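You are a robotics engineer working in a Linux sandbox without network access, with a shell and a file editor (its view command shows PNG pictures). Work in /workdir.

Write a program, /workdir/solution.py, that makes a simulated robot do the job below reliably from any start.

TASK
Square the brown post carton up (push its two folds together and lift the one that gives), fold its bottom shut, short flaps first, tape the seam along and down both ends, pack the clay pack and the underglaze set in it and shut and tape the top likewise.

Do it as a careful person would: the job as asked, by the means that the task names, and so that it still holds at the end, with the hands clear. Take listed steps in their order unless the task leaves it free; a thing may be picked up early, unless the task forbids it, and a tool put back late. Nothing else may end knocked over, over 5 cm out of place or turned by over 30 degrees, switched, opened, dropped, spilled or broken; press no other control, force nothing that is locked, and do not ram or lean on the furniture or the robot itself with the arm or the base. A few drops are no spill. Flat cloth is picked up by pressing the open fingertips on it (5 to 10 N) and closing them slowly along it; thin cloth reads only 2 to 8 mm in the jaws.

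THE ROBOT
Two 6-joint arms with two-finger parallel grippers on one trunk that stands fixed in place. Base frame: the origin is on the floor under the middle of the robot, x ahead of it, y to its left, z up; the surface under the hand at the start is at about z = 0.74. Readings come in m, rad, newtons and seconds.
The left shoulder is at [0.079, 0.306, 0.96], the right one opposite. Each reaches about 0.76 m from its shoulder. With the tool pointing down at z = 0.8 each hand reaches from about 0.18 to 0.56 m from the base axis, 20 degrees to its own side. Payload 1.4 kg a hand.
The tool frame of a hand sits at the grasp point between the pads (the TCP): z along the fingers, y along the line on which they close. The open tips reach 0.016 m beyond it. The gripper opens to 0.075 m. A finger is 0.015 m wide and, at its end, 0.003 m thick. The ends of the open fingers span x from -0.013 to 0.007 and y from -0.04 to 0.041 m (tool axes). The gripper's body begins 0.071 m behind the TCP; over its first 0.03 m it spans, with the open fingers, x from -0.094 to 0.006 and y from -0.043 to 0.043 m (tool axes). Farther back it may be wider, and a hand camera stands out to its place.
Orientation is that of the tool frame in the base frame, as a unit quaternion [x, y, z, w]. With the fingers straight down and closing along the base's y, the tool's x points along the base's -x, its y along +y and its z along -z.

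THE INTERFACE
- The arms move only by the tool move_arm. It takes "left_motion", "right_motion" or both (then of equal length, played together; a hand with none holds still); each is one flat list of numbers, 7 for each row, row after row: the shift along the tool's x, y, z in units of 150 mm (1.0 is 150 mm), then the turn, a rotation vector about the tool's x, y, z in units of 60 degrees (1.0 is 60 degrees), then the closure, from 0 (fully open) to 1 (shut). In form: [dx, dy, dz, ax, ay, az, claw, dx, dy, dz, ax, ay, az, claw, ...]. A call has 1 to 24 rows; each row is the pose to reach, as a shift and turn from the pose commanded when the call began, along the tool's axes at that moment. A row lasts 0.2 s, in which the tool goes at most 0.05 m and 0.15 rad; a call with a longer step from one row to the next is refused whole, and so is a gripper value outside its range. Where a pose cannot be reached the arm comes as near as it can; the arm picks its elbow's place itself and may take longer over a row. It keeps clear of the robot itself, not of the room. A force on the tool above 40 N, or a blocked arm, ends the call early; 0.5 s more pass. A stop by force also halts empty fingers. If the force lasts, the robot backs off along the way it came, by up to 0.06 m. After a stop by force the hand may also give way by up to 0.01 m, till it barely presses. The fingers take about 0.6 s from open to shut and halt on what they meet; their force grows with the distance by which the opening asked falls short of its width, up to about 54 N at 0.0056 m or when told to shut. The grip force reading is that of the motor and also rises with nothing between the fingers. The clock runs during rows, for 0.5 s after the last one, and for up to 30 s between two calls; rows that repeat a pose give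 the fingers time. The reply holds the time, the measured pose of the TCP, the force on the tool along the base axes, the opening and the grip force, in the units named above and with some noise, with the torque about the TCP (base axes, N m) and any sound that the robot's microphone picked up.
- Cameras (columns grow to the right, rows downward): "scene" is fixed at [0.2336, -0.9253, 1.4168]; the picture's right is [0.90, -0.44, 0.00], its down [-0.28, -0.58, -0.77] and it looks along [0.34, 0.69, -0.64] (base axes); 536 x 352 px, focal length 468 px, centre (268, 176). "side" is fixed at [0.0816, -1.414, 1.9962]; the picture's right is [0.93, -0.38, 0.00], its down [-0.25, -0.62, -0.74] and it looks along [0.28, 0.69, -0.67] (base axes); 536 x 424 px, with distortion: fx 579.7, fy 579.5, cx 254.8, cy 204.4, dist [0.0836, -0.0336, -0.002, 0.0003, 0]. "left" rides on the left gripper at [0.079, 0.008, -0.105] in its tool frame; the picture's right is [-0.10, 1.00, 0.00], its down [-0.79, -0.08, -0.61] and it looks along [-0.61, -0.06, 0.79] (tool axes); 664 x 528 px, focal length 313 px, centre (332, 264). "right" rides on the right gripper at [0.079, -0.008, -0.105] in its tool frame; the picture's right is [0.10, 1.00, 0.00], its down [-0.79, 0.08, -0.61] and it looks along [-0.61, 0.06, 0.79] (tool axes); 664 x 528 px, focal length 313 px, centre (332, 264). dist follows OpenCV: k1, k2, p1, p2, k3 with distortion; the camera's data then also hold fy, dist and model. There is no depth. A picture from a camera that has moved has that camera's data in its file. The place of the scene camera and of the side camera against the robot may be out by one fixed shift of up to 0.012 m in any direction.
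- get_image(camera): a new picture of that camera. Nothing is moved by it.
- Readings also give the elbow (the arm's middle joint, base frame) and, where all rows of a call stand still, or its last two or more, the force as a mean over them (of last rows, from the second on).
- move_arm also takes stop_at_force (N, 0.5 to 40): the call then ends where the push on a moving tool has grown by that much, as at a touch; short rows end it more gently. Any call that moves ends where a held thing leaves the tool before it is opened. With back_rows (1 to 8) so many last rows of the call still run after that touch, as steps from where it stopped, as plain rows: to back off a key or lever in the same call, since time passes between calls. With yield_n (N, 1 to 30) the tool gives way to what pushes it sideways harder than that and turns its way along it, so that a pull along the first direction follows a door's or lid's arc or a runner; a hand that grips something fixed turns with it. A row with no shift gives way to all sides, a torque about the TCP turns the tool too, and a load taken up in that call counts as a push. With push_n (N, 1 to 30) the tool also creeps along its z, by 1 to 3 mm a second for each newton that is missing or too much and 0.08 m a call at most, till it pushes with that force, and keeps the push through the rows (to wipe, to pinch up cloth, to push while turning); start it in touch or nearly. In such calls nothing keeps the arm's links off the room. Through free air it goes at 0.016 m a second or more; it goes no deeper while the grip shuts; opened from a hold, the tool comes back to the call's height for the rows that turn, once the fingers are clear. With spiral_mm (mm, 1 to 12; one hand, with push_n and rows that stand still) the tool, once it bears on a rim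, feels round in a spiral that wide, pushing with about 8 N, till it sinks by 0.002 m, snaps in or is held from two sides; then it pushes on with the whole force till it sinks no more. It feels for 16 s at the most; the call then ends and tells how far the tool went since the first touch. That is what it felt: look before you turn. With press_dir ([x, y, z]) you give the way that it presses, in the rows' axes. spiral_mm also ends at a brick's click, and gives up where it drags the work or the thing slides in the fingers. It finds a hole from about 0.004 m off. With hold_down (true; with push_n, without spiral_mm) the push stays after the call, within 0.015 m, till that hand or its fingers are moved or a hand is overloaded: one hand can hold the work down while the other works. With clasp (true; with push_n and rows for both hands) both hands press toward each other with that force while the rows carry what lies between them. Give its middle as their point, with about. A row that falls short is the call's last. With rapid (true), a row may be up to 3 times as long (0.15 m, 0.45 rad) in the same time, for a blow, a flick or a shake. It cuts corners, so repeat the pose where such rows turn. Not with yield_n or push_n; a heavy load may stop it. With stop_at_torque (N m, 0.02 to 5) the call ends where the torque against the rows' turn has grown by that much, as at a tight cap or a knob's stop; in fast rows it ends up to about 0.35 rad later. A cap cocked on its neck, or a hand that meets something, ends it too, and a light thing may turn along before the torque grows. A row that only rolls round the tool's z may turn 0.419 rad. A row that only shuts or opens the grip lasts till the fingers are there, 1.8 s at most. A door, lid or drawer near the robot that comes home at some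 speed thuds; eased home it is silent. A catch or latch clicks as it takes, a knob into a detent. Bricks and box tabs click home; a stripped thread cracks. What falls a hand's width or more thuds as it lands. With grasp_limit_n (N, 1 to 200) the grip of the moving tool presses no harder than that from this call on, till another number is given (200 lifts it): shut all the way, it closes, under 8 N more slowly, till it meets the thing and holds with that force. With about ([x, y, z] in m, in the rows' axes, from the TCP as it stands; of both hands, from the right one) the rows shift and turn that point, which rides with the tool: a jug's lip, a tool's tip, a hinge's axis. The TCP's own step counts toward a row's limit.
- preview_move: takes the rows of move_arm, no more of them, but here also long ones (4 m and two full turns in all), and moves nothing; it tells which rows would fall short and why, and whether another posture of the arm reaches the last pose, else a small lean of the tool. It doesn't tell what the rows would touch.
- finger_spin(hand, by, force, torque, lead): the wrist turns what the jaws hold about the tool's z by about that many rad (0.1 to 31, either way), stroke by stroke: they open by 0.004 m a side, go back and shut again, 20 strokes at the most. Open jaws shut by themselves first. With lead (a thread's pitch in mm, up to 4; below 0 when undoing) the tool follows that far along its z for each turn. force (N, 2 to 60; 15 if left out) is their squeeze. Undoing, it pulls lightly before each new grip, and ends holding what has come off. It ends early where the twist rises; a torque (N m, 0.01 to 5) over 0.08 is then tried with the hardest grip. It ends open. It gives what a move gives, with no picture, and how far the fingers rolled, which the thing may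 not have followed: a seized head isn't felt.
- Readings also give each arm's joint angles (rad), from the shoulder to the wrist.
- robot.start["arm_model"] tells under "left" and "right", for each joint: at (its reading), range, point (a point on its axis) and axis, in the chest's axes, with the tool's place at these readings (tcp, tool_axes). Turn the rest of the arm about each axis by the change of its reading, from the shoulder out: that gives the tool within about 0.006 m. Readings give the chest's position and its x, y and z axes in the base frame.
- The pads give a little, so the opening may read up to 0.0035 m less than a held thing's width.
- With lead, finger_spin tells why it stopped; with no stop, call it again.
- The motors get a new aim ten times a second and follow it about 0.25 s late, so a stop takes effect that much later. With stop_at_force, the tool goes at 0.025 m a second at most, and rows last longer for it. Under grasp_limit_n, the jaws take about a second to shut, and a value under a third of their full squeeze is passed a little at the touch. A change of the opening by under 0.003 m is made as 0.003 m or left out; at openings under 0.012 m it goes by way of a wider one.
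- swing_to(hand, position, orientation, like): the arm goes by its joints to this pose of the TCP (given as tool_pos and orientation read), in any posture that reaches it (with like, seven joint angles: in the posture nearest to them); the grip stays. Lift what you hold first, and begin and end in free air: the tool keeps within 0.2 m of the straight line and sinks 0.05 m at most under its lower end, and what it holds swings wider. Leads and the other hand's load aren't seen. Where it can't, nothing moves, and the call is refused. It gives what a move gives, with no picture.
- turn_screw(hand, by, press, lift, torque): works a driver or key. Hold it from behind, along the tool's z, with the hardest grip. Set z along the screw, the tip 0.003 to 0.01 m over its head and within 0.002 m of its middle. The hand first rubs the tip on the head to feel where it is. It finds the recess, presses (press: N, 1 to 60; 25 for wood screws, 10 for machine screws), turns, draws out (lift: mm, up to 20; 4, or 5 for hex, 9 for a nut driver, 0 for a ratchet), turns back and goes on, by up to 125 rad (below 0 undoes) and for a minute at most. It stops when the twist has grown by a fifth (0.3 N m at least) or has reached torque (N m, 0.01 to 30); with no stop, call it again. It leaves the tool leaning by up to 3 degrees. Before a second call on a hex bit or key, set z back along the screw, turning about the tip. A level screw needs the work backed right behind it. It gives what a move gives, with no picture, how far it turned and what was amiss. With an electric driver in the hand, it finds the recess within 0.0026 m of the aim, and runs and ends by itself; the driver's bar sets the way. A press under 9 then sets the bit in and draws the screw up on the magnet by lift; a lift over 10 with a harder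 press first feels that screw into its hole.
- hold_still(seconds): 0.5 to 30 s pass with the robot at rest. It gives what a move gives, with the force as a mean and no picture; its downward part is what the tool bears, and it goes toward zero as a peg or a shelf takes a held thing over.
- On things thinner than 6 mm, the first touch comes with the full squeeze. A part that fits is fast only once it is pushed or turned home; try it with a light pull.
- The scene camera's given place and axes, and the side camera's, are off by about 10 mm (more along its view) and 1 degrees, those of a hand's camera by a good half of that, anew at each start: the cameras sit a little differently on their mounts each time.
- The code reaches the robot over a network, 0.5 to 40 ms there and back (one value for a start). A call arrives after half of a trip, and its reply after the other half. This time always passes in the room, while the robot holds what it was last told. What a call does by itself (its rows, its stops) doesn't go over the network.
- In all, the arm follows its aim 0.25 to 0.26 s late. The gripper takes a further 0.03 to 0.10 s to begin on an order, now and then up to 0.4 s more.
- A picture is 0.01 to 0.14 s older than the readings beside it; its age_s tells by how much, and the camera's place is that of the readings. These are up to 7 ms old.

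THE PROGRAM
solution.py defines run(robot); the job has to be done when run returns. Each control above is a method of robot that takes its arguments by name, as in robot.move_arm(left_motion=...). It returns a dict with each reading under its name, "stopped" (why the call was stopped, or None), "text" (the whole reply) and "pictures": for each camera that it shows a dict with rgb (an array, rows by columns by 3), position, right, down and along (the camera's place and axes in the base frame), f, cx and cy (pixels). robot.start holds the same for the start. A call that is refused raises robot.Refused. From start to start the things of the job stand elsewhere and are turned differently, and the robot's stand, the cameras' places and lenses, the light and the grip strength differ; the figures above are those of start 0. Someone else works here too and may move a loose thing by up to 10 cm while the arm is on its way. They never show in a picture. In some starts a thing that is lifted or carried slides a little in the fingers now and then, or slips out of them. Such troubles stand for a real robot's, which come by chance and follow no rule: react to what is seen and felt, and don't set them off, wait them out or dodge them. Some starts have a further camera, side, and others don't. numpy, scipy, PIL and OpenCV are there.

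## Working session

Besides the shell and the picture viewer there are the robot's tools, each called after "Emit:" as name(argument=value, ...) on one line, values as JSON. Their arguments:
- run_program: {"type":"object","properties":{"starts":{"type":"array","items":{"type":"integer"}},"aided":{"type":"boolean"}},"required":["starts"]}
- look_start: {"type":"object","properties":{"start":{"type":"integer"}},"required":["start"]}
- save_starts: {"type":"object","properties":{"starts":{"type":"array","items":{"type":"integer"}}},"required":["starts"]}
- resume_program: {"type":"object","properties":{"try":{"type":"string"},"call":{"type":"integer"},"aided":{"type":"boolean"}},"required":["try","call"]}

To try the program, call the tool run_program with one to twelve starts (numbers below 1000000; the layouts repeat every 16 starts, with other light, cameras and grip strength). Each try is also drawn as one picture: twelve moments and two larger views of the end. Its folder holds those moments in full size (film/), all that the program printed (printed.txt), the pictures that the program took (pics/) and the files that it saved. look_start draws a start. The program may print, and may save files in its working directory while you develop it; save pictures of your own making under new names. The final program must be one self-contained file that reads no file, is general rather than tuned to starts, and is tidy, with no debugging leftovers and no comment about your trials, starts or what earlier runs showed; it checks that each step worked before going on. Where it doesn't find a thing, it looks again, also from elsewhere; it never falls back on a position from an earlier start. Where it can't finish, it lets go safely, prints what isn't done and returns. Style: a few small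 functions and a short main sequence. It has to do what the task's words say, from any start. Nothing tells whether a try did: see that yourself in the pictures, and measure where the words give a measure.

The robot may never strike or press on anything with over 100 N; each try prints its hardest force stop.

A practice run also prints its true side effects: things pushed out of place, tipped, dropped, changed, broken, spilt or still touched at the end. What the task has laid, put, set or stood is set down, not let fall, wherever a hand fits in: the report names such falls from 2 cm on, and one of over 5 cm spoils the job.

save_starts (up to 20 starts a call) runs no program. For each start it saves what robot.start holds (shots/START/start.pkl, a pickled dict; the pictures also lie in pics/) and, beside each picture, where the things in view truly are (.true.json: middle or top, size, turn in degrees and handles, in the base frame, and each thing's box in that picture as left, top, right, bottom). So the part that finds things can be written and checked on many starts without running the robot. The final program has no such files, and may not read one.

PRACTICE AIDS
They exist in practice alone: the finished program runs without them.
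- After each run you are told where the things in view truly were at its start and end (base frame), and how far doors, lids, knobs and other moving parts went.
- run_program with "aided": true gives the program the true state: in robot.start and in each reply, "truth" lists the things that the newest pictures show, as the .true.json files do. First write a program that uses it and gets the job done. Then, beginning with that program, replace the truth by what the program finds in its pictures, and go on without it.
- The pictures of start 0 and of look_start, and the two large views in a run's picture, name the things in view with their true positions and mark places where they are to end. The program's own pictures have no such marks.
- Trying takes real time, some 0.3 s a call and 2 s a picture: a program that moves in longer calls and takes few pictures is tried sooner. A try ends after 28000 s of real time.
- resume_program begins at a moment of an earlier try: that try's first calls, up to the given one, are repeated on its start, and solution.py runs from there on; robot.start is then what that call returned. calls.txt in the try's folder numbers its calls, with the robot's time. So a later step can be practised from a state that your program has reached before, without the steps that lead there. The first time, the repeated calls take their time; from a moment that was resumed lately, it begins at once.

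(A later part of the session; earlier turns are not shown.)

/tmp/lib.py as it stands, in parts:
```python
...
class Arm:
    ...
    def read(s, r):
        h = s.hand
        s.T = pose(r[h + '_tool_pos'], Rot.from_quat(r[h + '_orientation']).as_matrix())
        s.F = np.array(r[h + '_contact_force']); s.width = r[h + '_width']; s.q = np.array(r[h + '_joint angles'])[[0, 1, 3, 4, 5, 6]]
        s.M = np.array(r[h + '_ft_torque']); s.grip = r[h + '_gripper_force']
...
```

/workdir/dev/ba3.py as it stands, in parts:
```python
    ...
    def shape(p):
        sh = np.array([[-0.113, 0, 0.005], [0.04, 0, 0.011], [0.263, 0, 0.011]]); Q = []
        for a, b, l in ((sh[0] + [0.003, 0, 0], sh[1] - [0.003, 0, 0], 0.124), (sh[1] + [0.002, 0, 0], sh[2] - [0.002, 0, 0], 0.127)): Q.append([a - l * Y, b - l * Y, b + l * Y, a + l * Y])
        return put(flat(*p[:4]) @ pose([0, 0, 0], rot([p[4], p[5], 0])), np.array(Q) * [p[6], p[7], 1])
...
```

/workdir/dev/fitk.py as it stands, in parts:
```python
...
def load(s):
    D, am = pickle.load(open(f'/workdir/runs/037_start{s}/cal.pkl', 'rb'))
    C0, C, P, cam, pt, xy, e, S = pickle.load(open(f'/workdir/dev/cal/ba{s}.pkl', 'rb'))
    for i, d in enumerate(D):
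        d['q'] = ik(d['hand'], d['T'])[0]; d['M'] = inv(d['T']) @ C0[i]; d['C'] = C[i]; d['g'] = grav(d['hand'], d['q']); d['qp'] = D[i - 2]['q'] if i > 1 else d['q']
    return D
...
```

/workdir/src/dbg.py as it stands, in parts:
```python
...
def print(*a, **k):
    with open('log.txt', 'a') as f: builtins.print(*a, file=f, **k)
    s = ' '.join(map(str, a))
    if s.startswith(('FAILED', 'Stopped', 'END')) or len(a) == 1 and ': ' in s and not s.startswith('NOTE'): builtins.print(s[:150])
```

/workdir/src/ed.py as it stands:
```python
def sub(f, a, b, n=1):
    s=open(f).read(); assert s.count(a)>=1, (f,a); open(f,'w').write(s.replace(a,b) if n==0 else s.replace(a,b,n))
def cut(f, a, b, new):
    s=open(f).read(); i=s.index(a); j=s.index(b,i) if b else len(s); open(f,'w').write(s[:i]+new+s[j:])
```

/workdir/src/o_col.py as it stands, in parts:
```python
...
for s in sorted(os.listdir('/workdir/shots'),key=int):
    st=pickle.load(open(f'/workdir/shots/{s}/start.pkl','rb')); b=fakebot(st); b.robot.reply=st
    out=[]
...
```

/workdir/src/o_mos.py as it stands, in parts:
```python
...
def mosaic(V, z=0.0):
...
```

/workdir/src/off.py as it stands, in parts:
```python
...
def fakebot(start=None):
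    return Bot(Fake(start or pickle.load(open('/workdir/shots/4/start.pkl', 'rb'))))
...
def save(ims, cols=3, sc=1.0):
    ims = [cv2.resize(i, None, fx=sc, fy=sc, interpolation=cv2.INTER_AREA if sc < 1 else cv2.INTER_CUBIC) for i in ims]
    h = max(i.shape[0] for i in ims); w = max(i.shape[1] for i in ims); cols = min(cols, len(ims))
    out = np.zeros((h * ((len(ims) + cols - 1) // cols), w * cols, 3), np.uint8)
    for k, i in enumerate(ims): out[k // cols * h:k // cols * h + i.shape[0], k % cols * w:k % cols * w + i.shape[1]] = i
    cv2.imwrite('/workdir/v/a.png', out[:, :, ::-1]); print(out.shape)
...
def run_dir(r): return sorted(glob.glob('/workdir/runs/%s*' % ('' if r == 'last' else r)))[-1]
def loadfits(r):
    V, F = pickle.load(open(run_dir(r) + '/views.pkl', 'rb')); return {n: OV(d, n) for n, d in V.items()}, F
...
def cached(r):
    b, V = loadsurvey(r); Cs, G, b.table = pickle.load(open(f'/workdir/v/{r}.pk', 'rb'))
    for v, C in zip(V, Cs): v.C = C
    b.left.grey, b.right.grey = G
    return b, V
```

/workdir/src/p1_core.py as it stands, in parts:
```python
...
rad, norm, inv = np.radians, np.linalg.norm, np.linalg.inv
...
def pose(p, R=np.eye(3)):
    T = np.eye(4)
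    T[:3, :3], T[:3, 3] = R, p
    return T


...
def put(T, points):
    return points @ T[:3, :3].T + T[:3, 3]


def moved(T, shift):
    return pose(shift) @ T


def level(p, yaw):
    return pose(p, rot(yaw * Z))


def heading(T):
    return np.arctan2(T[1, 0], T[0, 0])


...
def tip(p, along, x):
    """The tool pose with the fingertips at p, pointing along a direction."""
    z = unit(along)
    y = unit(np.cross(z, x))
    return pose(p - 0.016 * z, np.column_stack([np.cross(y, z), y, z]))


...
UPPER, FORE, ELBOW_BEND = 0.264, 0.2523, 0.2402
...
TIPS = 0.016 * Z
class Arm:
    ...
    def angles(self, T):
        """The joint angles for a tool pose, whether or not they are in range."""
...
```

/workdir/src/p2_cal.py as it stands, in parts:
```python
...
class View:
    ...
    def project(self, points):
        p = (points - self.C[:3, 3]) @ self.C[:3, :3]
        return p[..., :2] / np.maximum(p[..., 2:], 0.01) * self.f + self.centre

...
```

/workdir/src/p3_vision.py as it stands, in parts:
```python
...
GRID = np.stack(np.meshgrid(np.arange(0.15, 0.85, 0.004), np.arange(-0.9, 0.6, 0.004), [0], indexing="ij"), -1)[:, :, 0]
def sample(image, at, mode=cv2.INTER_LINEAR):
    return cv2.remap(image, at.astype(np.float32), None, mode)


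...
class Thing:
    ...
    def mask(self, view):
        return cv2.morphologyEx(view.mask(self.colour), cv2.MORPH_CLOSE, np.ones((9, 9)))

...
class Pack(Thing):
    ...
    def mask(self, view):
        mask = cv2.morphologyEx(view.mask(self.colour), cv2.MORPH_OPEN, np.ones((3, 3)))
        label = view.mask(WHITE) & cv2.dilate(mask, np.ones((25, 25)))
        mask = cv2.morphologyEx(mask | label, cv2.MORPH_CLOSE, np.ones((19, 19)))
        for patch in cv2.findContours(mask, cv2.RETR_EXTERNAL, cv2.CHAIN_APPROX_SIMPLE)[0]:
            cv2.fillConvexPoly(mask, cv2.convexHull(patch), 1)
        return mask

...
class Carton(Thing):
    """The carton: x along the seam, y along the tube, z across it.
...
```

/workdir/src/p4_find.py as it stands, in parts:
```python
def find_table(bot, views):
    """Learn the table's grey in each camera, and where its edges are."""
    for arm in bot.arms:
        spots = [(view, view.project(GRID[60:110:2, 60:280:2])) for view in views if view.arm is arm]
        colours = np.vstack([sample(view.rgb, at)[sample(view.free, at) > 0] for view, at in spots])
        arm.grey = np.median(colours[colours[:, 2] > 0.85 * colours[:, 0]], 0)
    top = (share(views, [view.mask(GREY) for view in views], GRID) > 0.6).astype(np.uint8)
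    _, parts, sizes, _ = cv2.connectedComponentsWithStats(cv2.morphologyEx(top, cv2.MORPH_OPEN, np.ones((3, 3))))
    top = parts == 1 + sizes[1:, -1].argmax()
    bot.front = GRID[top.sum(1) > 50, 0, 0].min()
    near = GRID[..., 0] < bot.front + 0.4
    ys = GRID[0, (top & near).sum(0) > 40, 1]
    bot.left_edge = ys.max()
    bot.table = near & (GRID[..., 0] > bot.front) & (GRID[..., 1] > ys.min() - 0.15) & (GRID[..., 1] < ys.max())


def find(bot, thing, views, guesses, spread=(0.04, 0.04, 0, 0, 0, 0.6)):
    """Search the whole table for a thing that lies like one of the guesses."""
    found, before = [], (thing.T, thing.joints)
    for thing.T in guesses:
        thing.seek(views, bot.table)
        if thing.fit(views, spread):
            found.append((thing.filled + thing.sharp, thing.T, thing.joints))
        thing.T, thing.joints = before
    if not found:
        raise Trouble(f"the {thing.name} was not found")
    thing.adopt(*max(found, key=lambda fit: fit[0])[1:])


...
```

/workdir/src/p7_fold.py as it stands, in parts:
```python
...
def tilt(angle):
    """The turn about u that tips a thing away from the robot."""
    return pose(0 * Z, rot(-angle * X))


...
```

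View /workdir/v/a.png

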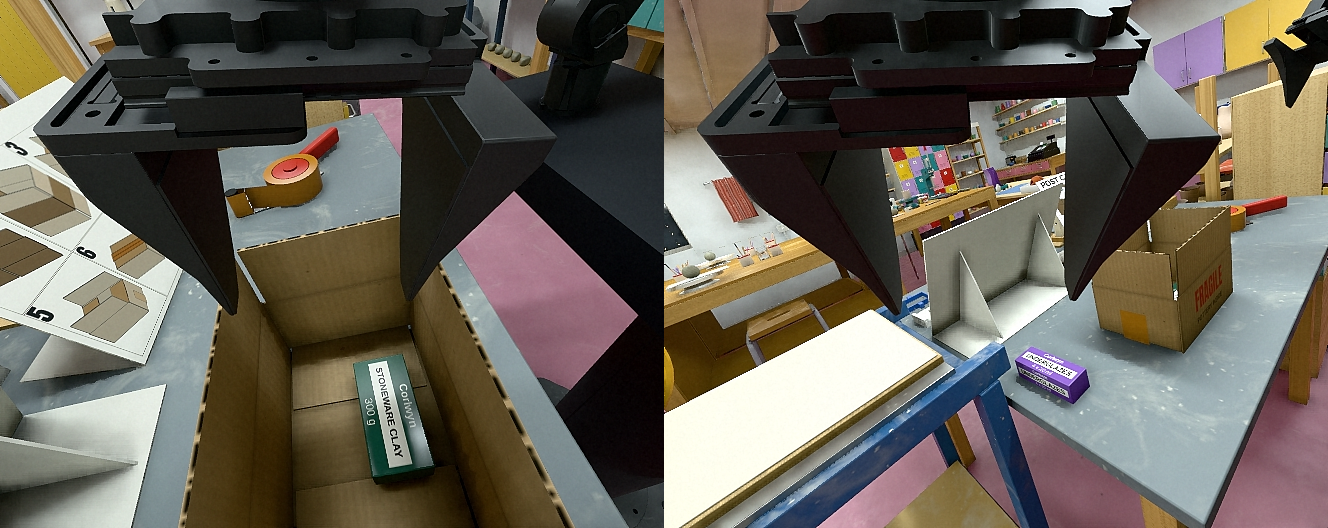

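```bash
cd /workdir/src; cat off.py | head -72; cat o_lay.py; cat o_mos.py; sed -n '/^def survey/,$p' p2_cal.py; sed -n 1,16p p2_cal.py; ls /workdir /workdir/shots | tr '\n' ' '
```

```text
"""offline helpers"""
import glob, pickle, sys, time, os
import numpy as np
exec(''.join(open(f).read() for f in sorted(glob.glob('/workdir/src/p[0-9]_*.py'))))
np.set_printoptions(precision=4, suppress=True, linewidth=200)
class Fake:
    def __init__(s, start): s.start = start
    def get_image(s, camera): return s.reply
def fakebot(start=None):
    return Bot(Fake(start or pickle.load(open('/workdir/shots/4/start.pkl', 'rb'))))
def loadviews(b, path, keepC=True):
    L, extra = pickle.load(open(path, 'rb')); out = []
    for d in L:
        r = dict(b.robot.start); r[d['hand'] + '_joint angles'] = np.insert(d['read'], 2, 0)
        r['pictures'] = {d['hand']: dict(rgb=cv2.imdecode(d['png'], 1), f=d['f'], cx=d['centre'][0] + .5, cy=d['centre'][1] + .5)}
        b.robot.reply = r; getattr(b, d['hand']).read = d['read']; v = View(getattr(b, d['hand'])); out.append(v)
        if keepC: v.C = d['C']
    return out
def save(ims, cols=3, sc=1.0):
    ims = [cv2.resize(i, None, fx=sc, fy=sc, interpolation=cv2.INTER_AREA if sc < 1 else cv2.INTER_CUBIC) for i in ims]
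    h = max(i.shape[0] for i in ims); w = max(i.shape[1] for i in ims); cols = min(cols, len(ims))
    out = np.zeros((h * ((len(ims) + cols - 1) // cols), w * cols, 3), np.uint8)
    for k, i in enumerate(ims): out[k // cols * h:k // cols * h + i.shape[0], k % cols * w:k % cols * w + i.shape[1]] = i
    cv2.imwrite('/workdir/v/a.png', out[:, :, ::-1]); print(out.shape)
def loadcal(path):
    start, T = pickle.load(open(path + '/survey.pkl', 'rb'))[1]
    b = fakebot(start); V = loadviews(b, path + '/survey.pkl'); Cs, E = pickle.load(open(path + '/cal.pk', 'rb'))
    for v, C in zip(V, Cs): v.C = C
    for a, e in zip(b.arms, E): a.zero, a.base, a.skew = e
    return b, V, T
def draw(v, *things):
    im = v.rgb.copy()
    for t in things:
        E = put(t.T, t.edges(t.joints)); F = put(t.T, t.faces(t.joints))
        P = np.vstack([np.linspace(a, b, int(norm(b - a) / 0.004) + 2) for a, b in E])
        for u in v.project(P[~hidden(P, F, v.C[:3, 3])]):
            if (u > 0).all() and (u < [663, 527]).all(): im[int(u[1] + .5), int(u[0] + .5)] = (0, 255, 255)
    return im
def desc(t): return f"{t.name[:6]} {(t.T[:3, 3] * 1000).round(1)} yaw {np.degrees(heading(t.T)):.1f} z-axis {np.degrees(t.T[:2, 2]).round(2)} {np.degrees(t.joints).round().astype(int) if len(t.joints) else ''}"
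def things(b):
    b.things = b.carton, b.gun, *b.packs = Carton(), Gun(), Pack('clay', [.1, .052, .034], GREEN, 3), Pack('glaze', [.12, .045, .036], PURPLE, 2)
class OV(View):
    def __init__(s, d, n):
        s.__dict__.update(d); s.n = n; s.rgb = cv2.imdecode(d['png'], 1); s.free = cv2.imdecode(d['free'], 0); s.arm = type('A', (), dict(grey=d['grey'], name=d['hand'], side=1 if d['hand'] == 'right' else -1))
        r, g, b = np.log(cv2.GaussianBlur(s.rgb.astype(np.float32), (0, 0), 0.7) + 25).transpose(2, 0, 1); s.tone = np.dstack([r - b, 2 * g - r - b, 0.2 * (r + g + b)])
def run_dir(r): return sorted(glob.glob('/workdir/runs/%s*' % ('' if r == 'last' else r)))[-1]
def loadfits(r):
    V, F = pickle.load(open(run_dir(r) + '/views.pkl', 'rb')); return {n: OV(d, n) for n, d in V.items()}, F
def make(name, state):
    t = Carton() if name == 'carton' else Gun() if name == 'tape gun' else Pack(name, [.1, .052, .034], GREEN, 3) if 'clay' in name else Pack(name, [.12, .045, .036], PURPLE, 1.5)
    t.T, t.joints = state[0].copy(), state[1].copy(); return t
def tint(v, t):
    im = draw(v, t); m = t.mask(v); e = (m > 0) & (cv2.erode(m, np.ones((3, 3))) == 0); im[e] = (255, 255, 0); return im
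def crop(v, t, im, n=330):
    c = v.project(t.T[:3, 3]); x, y = np.clip(c - n // 2, 0, [664 - n, 528 - n]).astype(int); return im[y:y + n, x:x + n]
def refit(V, f, spread=None):
    t = make(f[0], f[2]); r = t.fit([V[n] for n in f[1]], *([spread] if spread is not None else f[4])); print(f[1][-1], int(r), f'f{t.filled:.2f} s{t.sharp:.2f}', desc(t)); return t
DEV = True
import json
def loadsurvey(r, n=24):
    d = run_dir(r) + '/pics/'; fs = sorted(glob.glob(d + '*_left.json') + glob.glob(d + '*_right.json')); J = [json.load(open(f)) for f in fs]
    b = fakebot(); out = []
    for f, j in list(zip(fs, J))[2:2 + n]:
        arm = getattr(b, f.split('_')[-1][:-5]); C = pose(np.array(j['position']) - 0.74 * Z, np.column_stack([j[k] for k in ('right', 'down', 'along')]))
        arm.read = arm.angles(C @ inv(arm.mount))
        b.robot.reply = dict(pictures={arm.name: dict(rgb=cv2.imread(f[:-4] + 'png')[..., ::-1].copy(), f=j['f'], cx=j['cx'], cy=j['cy'])}); out.append(View(arm))
    return b, out
def cached(r):
    b, V = loadsurvey(r); Cs, G, b.table = pickle.load(open(f'/workdir/v/{r}.pk', 'rb'))
    for v, C in zip(V, Cs): v.C = C
    b.left.grey, b.right.grey = G
    return b, V
from off import *
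import json
L=[]
ims=[]
for s in range(16):
    T={}
    for f in glob.glob(f'/workdir/shots/{s}/**/*.true.json',recursive=True):
        d=json.load(open(f)); d=d if isinstance(d,list) else d.get('things',d)
        for t in d: T[t['name']]=t
    g=lambda k:(T[k]['centre'][:2]+[T[k]['yaw']]) if k in T else None
    L.append({k:g(k) for k in ('brown post carton','clay pack','underglaze set','red tape gun','mould leaflet','carton leaflet')}); print(s,*L[-1].values())
    im=np.full((210,420,3),255,np.uint8); P=lambda p:np.c_[(0.65-p[:,1])*280,(0.9-p[:,0])*280].astype(np.int32)
    for k,box,col in (('brown post carton',(-.113,.263,-.127,.127),(200,150,80)),('clay pack',(-.05,.05,-.026,.026),(0,120,0)),('underglaze set',(-.06,.06,-.023,.023),(130,0,200)),('red tape gun',(-.153,.153,-.06,.06),(255,0,0)),('mould leaflet',(-.21,.21,-.096,.096),(200,200,200)),('carton leaflet',(-.21,.21,-.096,.096),(200,200,200))):
        if L[-1][k]:
            x,y,a=L[-1][k]; cv2.fillPoly(im,[P(put(level([x,y,0],rad(a)),np.array([[box[i],box[j],0] for i,j in ((0,2),(1,2),(1,3),(0,3))])))],col)
    for y in np.arange(-.8,.61,.2):
        for x in (.2,.4,.6,.8): cv2.circle(im,tuple(map(int,P(np.array([[x,y]]))[0])),1+2*int(abs(y)<.01),(0,0,0),-1)
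    cv2.putText(im,str(s),(5,20),0,.6,(0,0,0)); im[-1]=im[:,-1]=0; ims.append(im)
pickle.dump(L,open('lay.pk','wb')); save(ims,4,0.85)
from off import *
import warnings; warnings.simplefilter('ignore')
def mosaic(V, z=0.0):
    gy, gx = np.meshgrid(np.arange(0.6, -0.95, -0.0022), np.arange(0.85, 0.15, -0.0022)); acc = []
    for v in V:
        uv = v.project(np.stack([gx, gy, gx * 0 + z], -1)).astype(np.float32)
        im = cv2.remap(v.rgb, uv, None, cv2.INTER_LINEAR).astype(np.float32); im[cv2.remap(v.free, uv, None, cv2.INTER_NEAREST) == 0] = np.nan; acc.append(im)
    im = np.nan_to_num(np.nanmedian(acc, 0)).astype(np.uint8)
    for y in np.arange(-0.8, 0.6, 0.2):
        for x in np.arange(0.2, 0.85, 0.2): cv2.circle(im, (int((0.6 - y) / 0.0022), int((0.85 - x) / 0.0022)), 2 + 2 * int(abs(y) < 0.01), (255, 255, 0), -1)
    return im
if __name__ == '__main__': save([mosaic(loadcal(p)[1]) for p in sys.argv[1:]], 2)
def survey(bot):
    """Look at the table from many postures."""
    views = []
    for q in SURVEY:
        bot.swing({arm: q for arm in bot.arms})
        views += [View(arm) for arm in bot.arms]
    return views


# ---------------------------------------------------------------- cameras

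HOME = rad([20, -1, 82, 78, 69, -20])
SURVEY = rad([[36, -26, 102, 70, 86, -41], [42, -26, 138, 29, 100, -39], [12, 22, 80, 72, 60, -89],
              [7, 32, 66, 70, 49, -2], [-4, 28, 97, 48, 34, 82], [-43, 5, 137, 50, 29, 43],
              [-41, 13, 73, 78, 72, -8], [-9, -17, 92, 80, 108, -77], [30, -7, 139, 41, 148, -97],
              [28, 36, 74, 76, 122, -70], [26, 5, 80, 76, 105, 0], [20, -1, 82, 78, 69, -20]])
FINGERS = np.array([(220, 212), (264, 212), (264, 420), (305, 420), (305, 368), (395, 362), (388, 195), (432, 195),
                    (478, 262), (570, 322), (622, 400), (550, 490), (550, 528), (130, 528), (130, 478), (55, 400),
                    (82, 348), (188, 262)])

GREY, WHITE = (0, 360, 0, 0.17, 0.55), (0, 360, 0, 0.2, 1.18)
CARD, RED = (18, 28, 0.32, 1, 0.08), (0, 14, 0.35, 1, 0.15)
GREEN, PURPLE = (118, 60, 0.14, 1, 0.08), (255, 48, 0.18, 1, 0.1)
/workdir: dev pics runs shots solution.py src start0 tab.py v  /workdir/shots: 0 1 10 11 12 13 14 15 2 3 4 5 6 7 8 9 
```

```bash
cd /workdir/src; python3 o_lay.py | cut -c1-200; for s in 0 5; do ls /workdir/shots/$s/pics | tr '\n' ' '; done; python3 - <<'E'
import json,glob
for s in range(16):
    N=set()
    for f in glob.glob(f'/workdir/shots/{s}/**/*.true.json',recursive=True):
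        d=json.load(open(f)); d=d if isinstance(d,list) else d.get('things',d)
        N|={t['name'] for t in d if 'carton ' not in t['name']}
    if s in (0,5): print(s,N)
E
ls -d /workdir/runs/*/ | sed 's/.*runs.//' | tr '\n' ' ' | cut -c1-1400
```

```text
0 [0.484, -0.213, -57.0] [0.518, 0.013, 63.0] [0.677, -0.013, 25.0] [0.53, -0.615, 9.0] None None
1 [0.477, -0.072, -81.0] [0.678, 0.081, 160.0] [0.514, 0.229, -112.0] [0.557, -0.564, 15.0] None None
2 [0.49, -0.216, -79.0] [0.457, -0.005, 34.0] [0.485, 0.131, -155.0] [0.461, -0.655, 31.0] None None
3 [0.525, -0.16, -90.0] [0.399, 0.032, 96.0] [0.585, 0.172, 21.0] [0.554, -0.581, 10.0] None None
4 [0.503, -0.067, -91.0] [0.441, 0.291, -136.0] [0.432, 0.163, 16.0] [0.511, -0.511, 27.0] None None
5 [0.422, -0.138, -101.0] [0.401, 0.082, 168.0] [0.43, 0.246, 173.0] None None None
6 [0.502, -0.086, -76.0] [0.5, 0.28, -119.0] [0.577, 0.129, 162.0] [0.508, -0.452, 18.0] None None
7 [0.432, -0.096, -58.0] [0.42, 0.115, 57.0] [0.615, 0.062, 113.0] [0.508, -0.523, 10.0] None None
8 None [0.524, 0.088, -119.0] [0.494, -0.014, 177.0] None None None
9 [0.483, -0.185, -93.0] [0.453, 0.053, -46.0] [0.576, 0.015, 119.0] None None None
10 [0.43, -0.066, -70.0] [0.43, 0.115, 165.0] [0.553, 0.243, 86.0] [0.498, -0.466, 10.0] None None
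11 [0.517, -0.246, -94.0] [0.418, -0.023, -97.0] [0.531, 0.0, -34.0] [0.511, -0.646, 28.0] None None
12 [0.533, -0.058, -105.0] [0.56, 0.15, -116.0] [0.531, 0.261, -173.0] [0.496, -0.396, 7.0] None None
13 [0.395, -0.012, -85.0] [0.42, 0.187, 137.0] [0.554, 0.132, -10.0] None None None
14 [0.525, -0.16, -90.0] [0.425, 0.108, -178.0] [0.613, 0.065, -118.0] None None None
15 [0.506, -0.104, -93.0] [0.538, 0.24, 9.0] [0.505, 0.097, 74.0] [0.553, -0.535, 3.0] None None
(712, 1428, 3)
000_left.json 000_left.png 000_left.true.json 000_right.json 000_right.png 000_right.true.json 000_scene.json 000_scene.png 000_scene.true.json 000_side.json 000_side.png 000_side.true.json 000_left.json 000_left.png 000_left.true.json 000_right.json 000_right.png 000_right.true.json 000_scene.json 000_scene.png 000_scene.true.json 000_side.json 000_side.png 000_side.true.json 0 {'clay pack', 'brown post carton', 'red tape gun', 'underglaze set'}
5 {'clay pack', 'brown post carton', 'underglaze set'}
002_start0/ 003_start4/ 004_start4/ 005_start1/ 006_start4/ 007_start3/ 007_start4/ 008_start4/ 009_start4/ 010_start4/ 011_start13/ 012_start4/ 013_start4/ 014_start4/ 015_start4/ 016_start4/ 017_start4/ 018_start4/ 019_start4/ 020_start4/ 021_start4/ 022_start4/ 023_start4/ 024_start4/ 025_start4/ 026_start4/ 027_start4/ 028_start4/ 029_start4/ 030_start4/ 031_start4/ 032_start4/ 033_start4/ 034_start4/ 035_start4/ 036_start4/ 037_start3/ 037_start4/ 037_start5/ 038_start0/ 038_start13/ 038_start8/ 039_start0/ 039_start13/ 039_start8/ 040_start0/ 040_start8/ 041_start4/ 042_start4/ 043_start4/ 044_start4/ 045_start4/ 046_start4/ 047_start4/ 048_start4/ 049_start4/ 050_start4/ 051_start4/ 052_start4/ 053_start4/ 054_start4/ 055_start4/ 056_start4/ 057_start4/ 058_start4/ 059_start0/ 059_start1/ 059_start2/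 059_start3/ 059_start5/ 059_start6/ 060_start5/ 061_start5/ 062_start6/ 063_start6/ 064_start6/ 065_start6/ 066_start5/ 067_start5/ 068_start5/ 069_start5/ 070_start5/ 
```

```bash
cd /workdir; python3 - <<'E'
import cv2, numpy as np, glob
ims=[]
for s in range(16):
    f=glob.glob(f'shots/{s}/pics/*_left.png')[0]
    im=cv2.imread(f)[::-1,::-1][130:528]; im=cv2.resize(im,None,fx=0.58,fy=0.58,interpolation=cv2.INTER_AREA).copy(); cv2.putText(im,str(s),(5,22),0,.8,(0,255,255),2); ims.append(im)
cv2.imwrite('v/b.png',np.vstack([np.hstack(ims[i:i+4]) for i in range(0,16,4)]))
E
```

```text
(no output)
```

View /workdir/v/a.png

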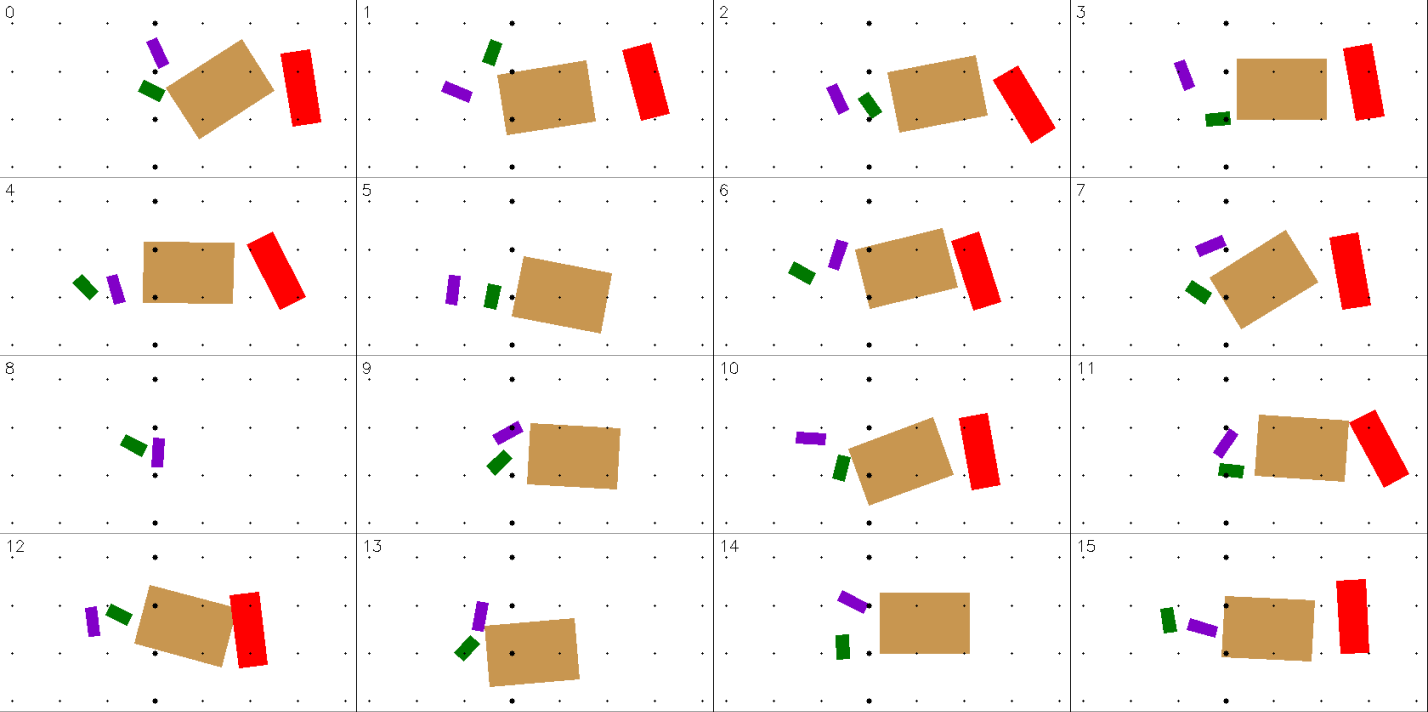

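View /workdir/v/b.png

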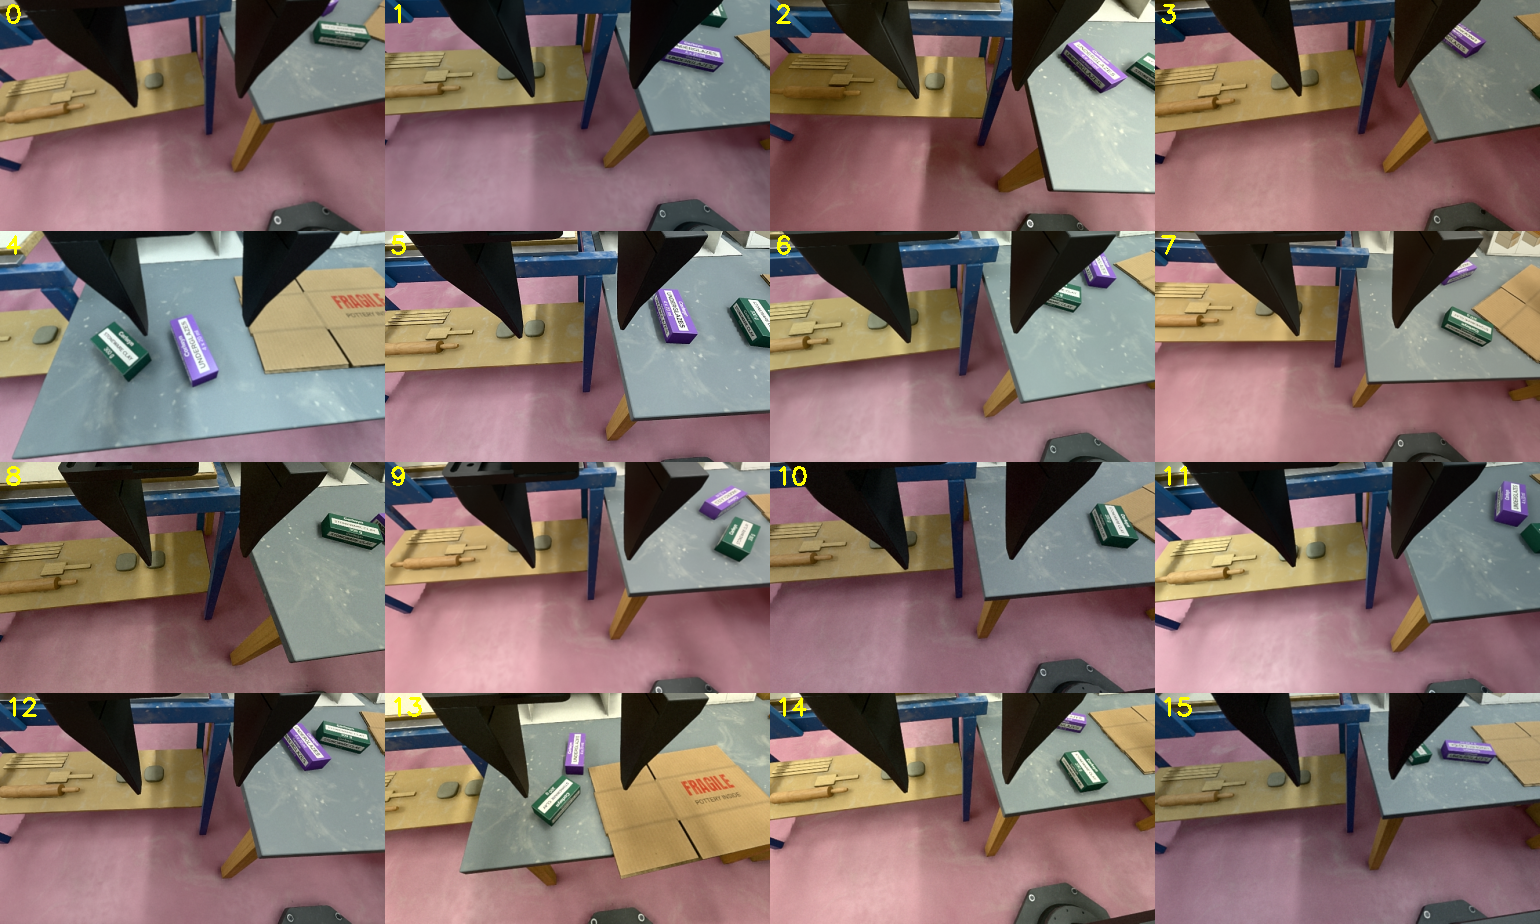

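```bash
cd /workdir/src; cat > o_t.py <<'E'
from off import *
import warnings; warnings.simplefilter('ignore')
ims=[]
for s in range(16):
    st=pickle.load(open(f'/workdir/shots/{s}/start.pkl','rb')); p=st['pictures']['left']
    C=pose(np.array(p['position'])-0.74*Z,np.column_stack([p[k] for k in ('right','down','along')]))
    gy,gx=np.meshgrid(np.arange(0.6,0.0,-0.002),np.arange(0.65,0.2,-0.002))
    q=(np.stack([gx,gy,0*gx],-1)-C[:3,3])@C[:3,:3]; uv=(q[...,:2]/q[...,2:]*p['f']+[p['cx'],p['cy']]).astype(np.float32)
    im=cv2.remap(p['rgb'],uv,None,cv2.INTER_LINEAR)
    for y in np.arange(0.1,0.55,0.1):
        for x in np.arange(0.3,0.65,0.1): cv2.circle(im,(int((0.6-y)/0.002),int((0.65-x)/0.002)),1+2*int(abs(y-.3)<.01 and abs(x-.4)<.01),(255,255,0),-1)
    cv2.putText(im,str(s),(5,22),0,.8,(255,255,0),2); ims.append(im)
save(ims,4,1.0)
E
python3 o_t.py; python3 - <<'E'
import sys; sys.argv=['x']
from off import *
V,F=loadfits('070_start5')
print([(n,v.hand,v.C[:3,3].round(2).tolist()) for n,v in V.items() if 490<n<535])
E
```

```text
(900, 1200, 3)
[(491, 'left', [0.21, 0.39, 0.35]), (492, 'right', [0.21, -0.34, 0.35]), (494, 'left', [0.2, 0.58, 0.4]), (498, 'left', [0.27, 0.3, 0.22]), (523, 'left', [0.21, 0.39, 0.36]), (524, 'right', [0.21, -0.34, 0.35]), (526, 'left', [0.42, 0.11, 0.34]), (528, 'left', [0.17, 0.57, 0.37]), (532, 'left', [0.41, 0.3, 0.22])]
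```

View /workdir/v/a.png

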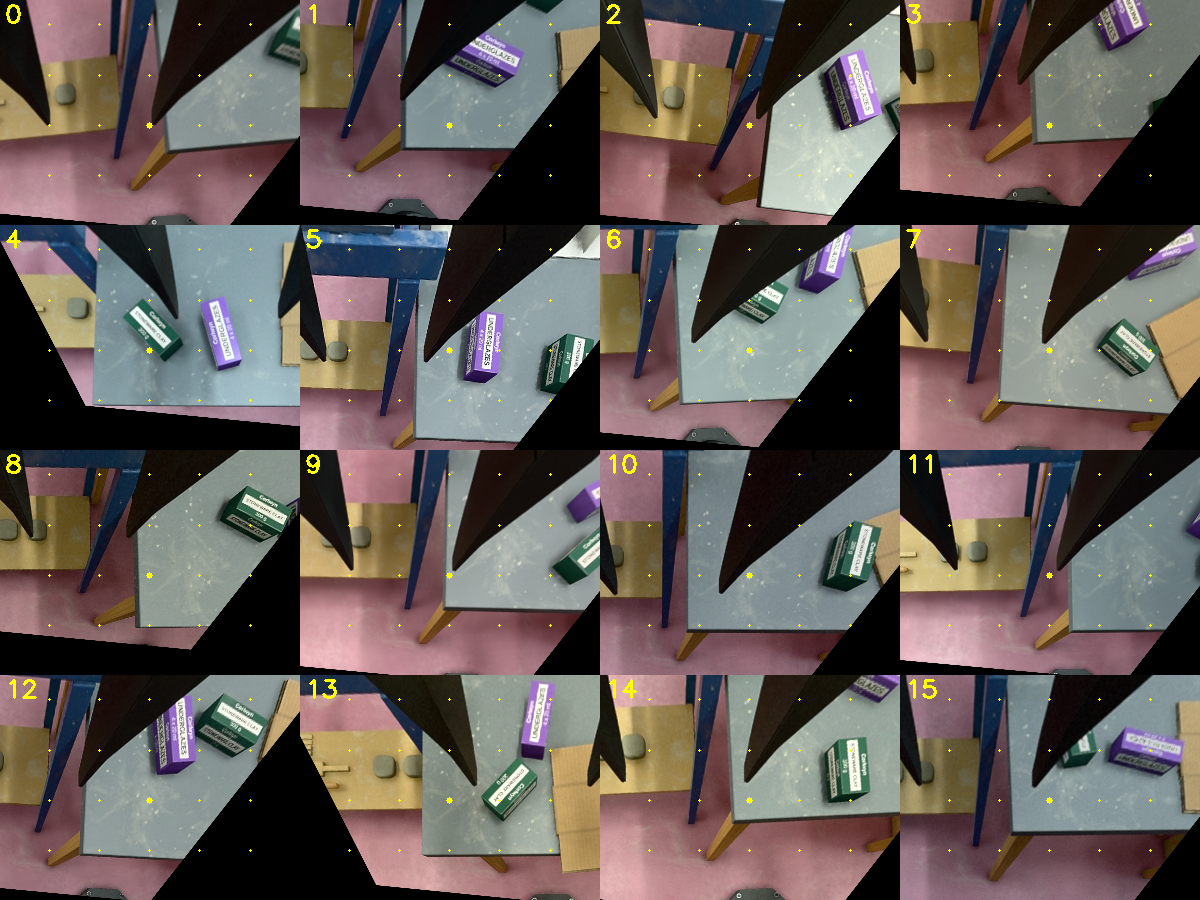

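```bash
cd /workdir/src; cat > o_t.py <<'E'
from off import *
V,F=loadfits('070_start5')
vs=[V[n] for n in (494,498,528,532,491)]
G=np.stack(np.meshgrid(np.arange(0.35,0.7,0.005),np.arange(0.25,0.6,0.005),indexing='ij'),-1)
for z in np.arange(0.0,0.2,0.02):
    P=np.dstack([G,np.full(G.shape[:2],z)])
    hits=seen=0
    for v in vs:
        m=v.mask((190,45,0.35,1,0.1)); at=v.project(P); f=sample(v.free,at,0); hits=hits+sample(m&v.free,at,0); seen=seen+f
    k=(hits==seen)&(seen>=3)
    print(round(z,2),k.sum(),*( [G[k].min(0),G[k].max(0)] if k.any() else []))
ims=[]
for v in vs[2:4]:
    im=v.rgb.copy()
    for p in ([0.47,0.35,0.1],[0.47,0.6,0.1],[0.5,0.35,0.1],[0.47,0.35,0.06]): cv2.circle(im,tuple(v.project(np.array(p)).astype(int).tolist()),3,(255,255,0),-1)
    ims.append(im[::-1,::-1])
save(ims,2)
d=pickle.loads(__import__('zlib').decompress(open(run_dir('070_start5')+'/ck_turn_over.pkl','rb').read())); print({k:v for k,v in d['bot'].items() if k!='table'})
E
python3 o_t.py
```

```text
0.0 299 [0.535 0.37 ] [0.665 0.595]
0.02 313 [0.525 0.37 ] [0.64  0.595]
0.04 301 [0.525 0.365] [0.615 0.595]
0.06 275 [0.52  0.355] [0.595 0.595]
0.08 222 [0.5   0.355] [0.57 0.57]
0.1 124 [0.46  0.375] [0.55  0.545]
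0.12 65 [0.43 0.38] [0.52  0.505]
0.14 18 [0.42 0.44] [0.445 0.46 ]
0.16 0
0.18 0
(528, 1328, 3)
{'front': np.float64(0.2620000000000001), 'left_edge': np.float64(0.3440000000000011)}
```

View /workdir/v/a.png

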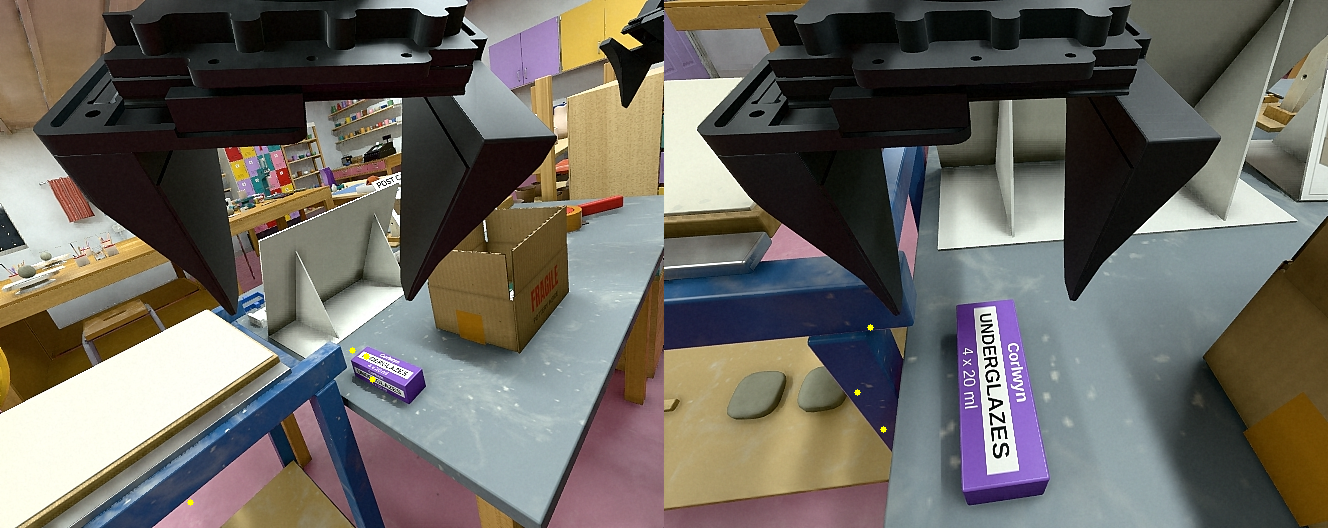

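```bash
cd /workdir/src; cat smoke.py | head -60; cat > o_t.py <<'E'
from off import *
b=fakebot(); a=b.left; splay=rad(17)
c=Carton(); c.joints[0]=np.pi/2
for part in (0,0.5,1):
  for splay,g,ex in ((rad(17),0.028,15),(rad(25),0.04,15)):
    F=level([0.45,0,0],-np.pi/2); up=tilt(-np.pi/2)
    h=0.127 if part==0 else 0.148 if part==.5 else 0.078
    T=moved(F@tilt(part*np.pi/2),h*Z)@pose(-g*Y)@tilt(rad(ex))@tip(-0.113*X,[np.cos(splay),np.sin(splay),0],-Y)
    q=a.angles(T); turn=-q[0]; out=np.array([np.cos(turn),np.sin(turn),0]); u,f,hd=(np.sin(t)*out+np.cos(t)*Z for t in np.cumsum(q[1:4])-[0,ELBOW_BEND,0])
    J=put(a.base,np.cumsum([0.02*out,UPPER*u,FORE*f,0.074*hd],0)); print(part,np.degrees(splay).round(),np.degrees(q).round(),'elbow',J[1].round(3),'pitch',J[2].round(3),'wrist',J[3].round(3),'tips',put(T,TIPS).round(3),'body',put(T,np.array([-0.094,0,-0.071])).round(3))
E
python3 o_t.py; python3 - <<'E'
import cv2
im=cv2.imread('/workdir/runs/070_start5/film/08_665s.png'); print(im.shape); cv2.imwrite('/workdir/v/a.png',cv2.resize(im[:300,60:420],None,fx=2,fy=2,interpolation=cv2.INTER_CUBIC))
E
```

```text
"""run ../solution.py against a kinematic stand-in; LAY=n picks the layout"""
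import pickle, sys, os, zlib, numpy as np, tempfile
G = {}; exec(open('/workdir/solution.py').read(), G); os.chdir(tempfile.mkdtemp()); globals().update({k: G[k] for k in 'level rad X Y Z'.split()})
class Fake:
    class Refused(Exception): pass
    def __init__(s):
        s.start = pickle.load(open('/workdir/shots/4/start.pkl', 'rb')); s.b = G['Bot'](s); s.r = {k: v for k, v in s.start.items() if k != 'pictures'}; s.r.update(stopped=None, text='time', time=0)
        if G.get('RESUME'):
            for a, d in zip(s.b.arms, pickle.loads(zlib.decompress(G['base64'].b64decode(G['RESUME'])))['arms']): a.sent = a.read = d['sent']; s.r[a.name + '_joint angles'] = np.insert(a.sent, 2, 0)
    def move_arm(s, **k):
        for a in s.b.arms:
            if a.name + '_motion' in k:
                rows = np.array(k[a.name + '_motion']).reshape(-1, 7); assert len(rows) <= 24; T0 = P = a.place(a.sent)
                for r in rows:
                    T = T0 @ G['screw'](r[:6] * np.repeat([0.15, np.pi / 3], 3)); d = G['between'](P, T); P = T
                    assert np.linalg.norm(d[:3]) <= 0.05 and np.linalg.norm(d[3:]) <= 0.15, d
                    a.sent = a.angles(T); a.read = np.clip(a.read, a.sent - G['FRICTION'], a.sent + G['FRICTION'])
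                s.r[a.name + '_joint angles'] = np.insert(a.read, 2, 0); s.r[a.name + '_width'] = max(0.075 * (1 - r[6]), {25: 0.048, 200: 0.023}.get(k.get('grasp_limit_n'), s.r[a.name + '_width'] if s.r[a.name + '_width'] < 0.05 else 0))
        s.r['time'] += 0.5 + 0.2 * len(rows); return dict(s.r)
    def hold_still(s, seconds): s.r['time'] += seconds; return dict(s.r)
    def swing_to(s, **k): return dict(s.r)
    def get_image(s, camera): return dict(pictures={camera: s.start['pictures'][camera]}, truth=[], text='')
def _fit(s, *a, **k):
    s.filled = s.sharp = 1
    if len(s.joints) and s.joints[0] > 1: s.joints[0] = np.pi / 2
    return True
G['Thing'].fit = _fit
_grip = G['Arm'].grip
def grip(s, claw, limit=200):
    _grip(s, claw, limit)
    if claw == 1 and limit == 200 and s.T[2, 3] > 0.1: s.width = 0.002
G['Arm'].grip = grip; G['Arm'].short_of = lambda s, T: 0
_hs = G.get('hold_seam')
def hold_seam(b):
    try: _hs(b)
    except G['Trouble']: b.carton.joints[b.carton.upper] = np.pi / 2
G['hold_seam'] = hold_seam
_ls = G['lay_strip']; DONE = set()
def key(c, end): return (c.T[2, 1] > 0, end * G['heading'](c.T) > 0)
def lay_strip(b): _ls(b); DONE.add(key(b.carton, 1))
_tp = G['taped']; _in = G['inside']
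G['lay_strip'] = lay_strip; G['taped'] = lambda c, end: (_tp(c, end), key(c, end) in DONE)[1]
G['inside'] = lambda b, p: (_in(b, p), np.linalg.norm(p.T[:2, 3] - b.carton.T[:2, 3]) < 0.1)[1]
G['rep'] = G['see'] = lambda *a, **k: None
def bearings(b):
    L = pickle.load(open('/workdir/src/lay.pk', 'rb'))[int(os.environ.get('LAY', 0))]
    b.things = b.carton, b.gun, *b.packs = G['Carton'](), G['Gun'](), G['Pack']('clay pack', [.1, .052, .034], G['GREEN'], 3), G['Pack']('underglaze set', [.12, .045, .036], G['PURPLE'], 1.5)
    for t, k in zip(b.things, ('brown post carton', 'red tape gun', 'clay pack', 'underglaze set')): t.T = level([*L[k][:2], t.T[2, 3]], rad(L[k][2]))
    b.gun.home = b.gun.T
    b.front, b.left_edge = float(os.environ.get('FRONT', 0.36)), b.gun.T[1, 3] + 0.88
    for a in b.arms: a.grey = np.array([140, 150, 145.])
    b.swing({a: G['HOME'] for a in b.arms})
G['get_bearings'] = bearings; G['STEPS'][0] = ('x', bearings)
_steer = G['steer']
def steer(bot, start, end, *a):
    _steer(bot, start, end, *a)
    if list(a[0].values())[0][2] > 0.08: return
    t = min(bot.things, key=lambda t: np.linalg.norm(t.T[:2, 3] - start[:2, 3])); t.T = end @ np.linalg.inv(start) @ t.T
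G['steer'] = steer
f = Fake(); G['run'](f); print('smoke ok', round(f.r['time']))
0 17.0 [ -0.  49. 131. -75.  17.  90.] elbow [0.279 0.3   0.394] pitch [0.34  0.3   0.149] wrist [0.411 0.3   0.13 ] tips [0.422 0.113 0.127] body [0.484 0.224 0.11 ]
0 25.0 [  1.  45. 140. -81.  26.  90.] elbow [0.268 0.298 0.405] pitch [0.303 0.298 0.155] wrist [0.374 0.297 0.137] tips [0.41  0.113 0.127] body [0.457 0.232 0.114]
0.5 17.0 [ -0.  34. 120.  -5.  17.  90.] elbow [0.229 0.3   0.438] pitch [0.388 0.3   0.242] wrist [0.425 0.3   0.178] tips [0.43  0.113 0.168] body [0.462 0.224 0.112]
0.5 25.0 [  1.  26. 126.  -2.  25.  91.] elbow [0.195 0.299 0.458] pitch [0.365 0.297 0.272] wrist [0.403 0.297 0.208] tips [0.422 0.113 0.176] body [0.446 0.232 0.134]
1 17.0 [-0. 55. 94. 45. 17. 90.] elbow [0.297 0.3   0.37 ] pitch [0.472 0.3   0.188] wrist [0.453 0.3   0.117] tips [0.45  0.113 0.106] body [0.433 0.224 0.044]
1 25.0 [ 0. 51. 93. 50. 25. 91.] elbow [0.284 0.298 0.388] pitch [0.478 0.297 0.226] wrist [0.46  0.297 0.154] tips [0.45  0.113 0.118] body [0.437 0.232 0.071]
(400, 640, 3)
```

View /workdir/v/a.png

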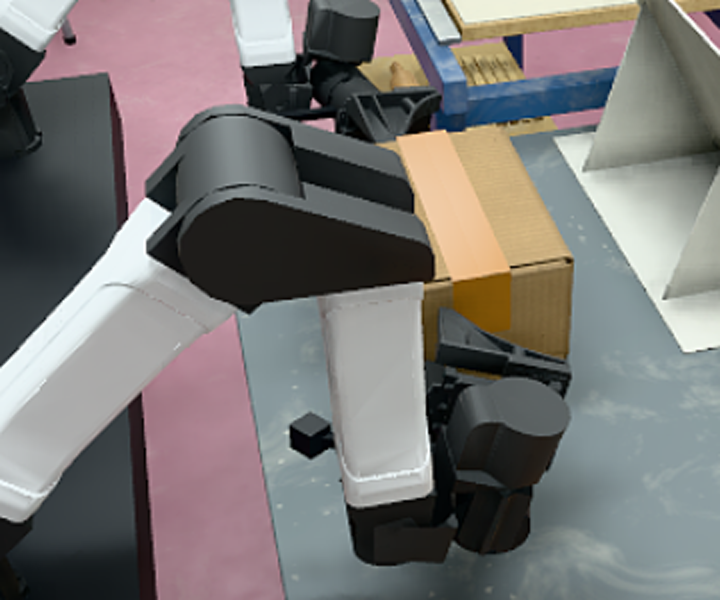

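```bash
cd /workdir/src; ls ../v/*.pk; cat o_cal.py; python3 - <<'E'
from ed import *
cut('p4_find.py', "    bot.front = GRID[top.sum(1)", "def find(bot", """    cells = GRID[top & (GRID[..., 0] < GRID[top][:, 0].min() + 0.3)]

    def corner(F):
        x, y, _ = put(inv(F), cells).T
        return F @ pose([np.percentile(x, 0.5), np.percentile(y, 99.7), 0])

    bot.corner = min((corner(level(0 * Z, yaw)) for yaw in rad(np.arange(-12, 12, 0.5))), key=lambda C: put(inv(C), cells)[:, 0].mean())
    depth, beyond, _ = put(inv(bot.corner), GRID).transpose(2, 0, 1)
    bot.table = (depth > 0) & (depth < 0.4) & (beyond < 0)


""")
E
cat > o_t.py <<'E'
from o_mos import *
ims=[]
for r in sys.argv[1:]:
    b,V=cached(r); find_table(b,V); im=mosaic(V); C=b.corner; print(r,C[:2,3],np.degrees(heading(C)).round(1))
    P=lambda p:np.c_[(0.6-p[:,1])/0.0022,(0.85-p[:,0])/0.0022].astype(np.int32)
    for d in (0,0.25,0.35): cv2.polylines(im,[P(put(C,np.array([[d,0.1*(d>0),0],[d,-1.1,0]])))],0,(255,0,0),1)
    cv2.polylines(im,[P(put(C,np.array([[0,0,0],[0.4,0,0.]])))],0,(255,0,0),1); ims.append(im)
save(ims,2)
E
python3 o_t.py $(ls ../v/*.pk | sed 's/.*\///; s/.pk//')
```

```text
../v/059_start0.pk
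../v/059_start1.pk
../v/059_start2.pk
../v/059_start3.pk
../v/059_start5.pk
../v/059_start6.pk
from off import *
for path in sys.argv[1:]:
    start, T = pickle.load(open(path + '/survey.pkl', 'rb'))[1]
    b = fakebot(start); V = loadviews(b, path + '/survey.pkl'); t = time.time()
    share = calibrate(b, V); print(path, 'share', round(share, 2), 'time', round(time.time() - t))
    for a in b.arms: print('  ', np.degrees(a.zero).round(2), ((a.base[:3, 3] - [0.06, -0.3 * a.side, 0.22]) * 1000).round(1), np.degrees(between(np.eye(4), a.base)[3:]).round(2), (a.skew[:3, 3] * 1000).round(1), 'start tip err', ((a.place(np.delete(start[a.name + '_joint angles'], 2) + a.zero)[:3, 3] + 0.74 * Z - start[a.name + '_tool_pos']) * 1000).round(1))
    pickle.dump(([v.C for v in V], [(a.zero, a.base, a.skew) for a in b.arms]), open(path + '/cal.pk', 'wb'))
059_start0 [0.354 0.264] 0.0
059_start1 [0.342 0.368] 0.0
059_start2 [0.254 0.264] 0.0
059_start3 [0.326 0.32 ] 0.0
059_start5 [0.262 0.36 ] 0.0
059_start6 [0.302 0.42 ] 0.0
(957, 1410, 3)
```

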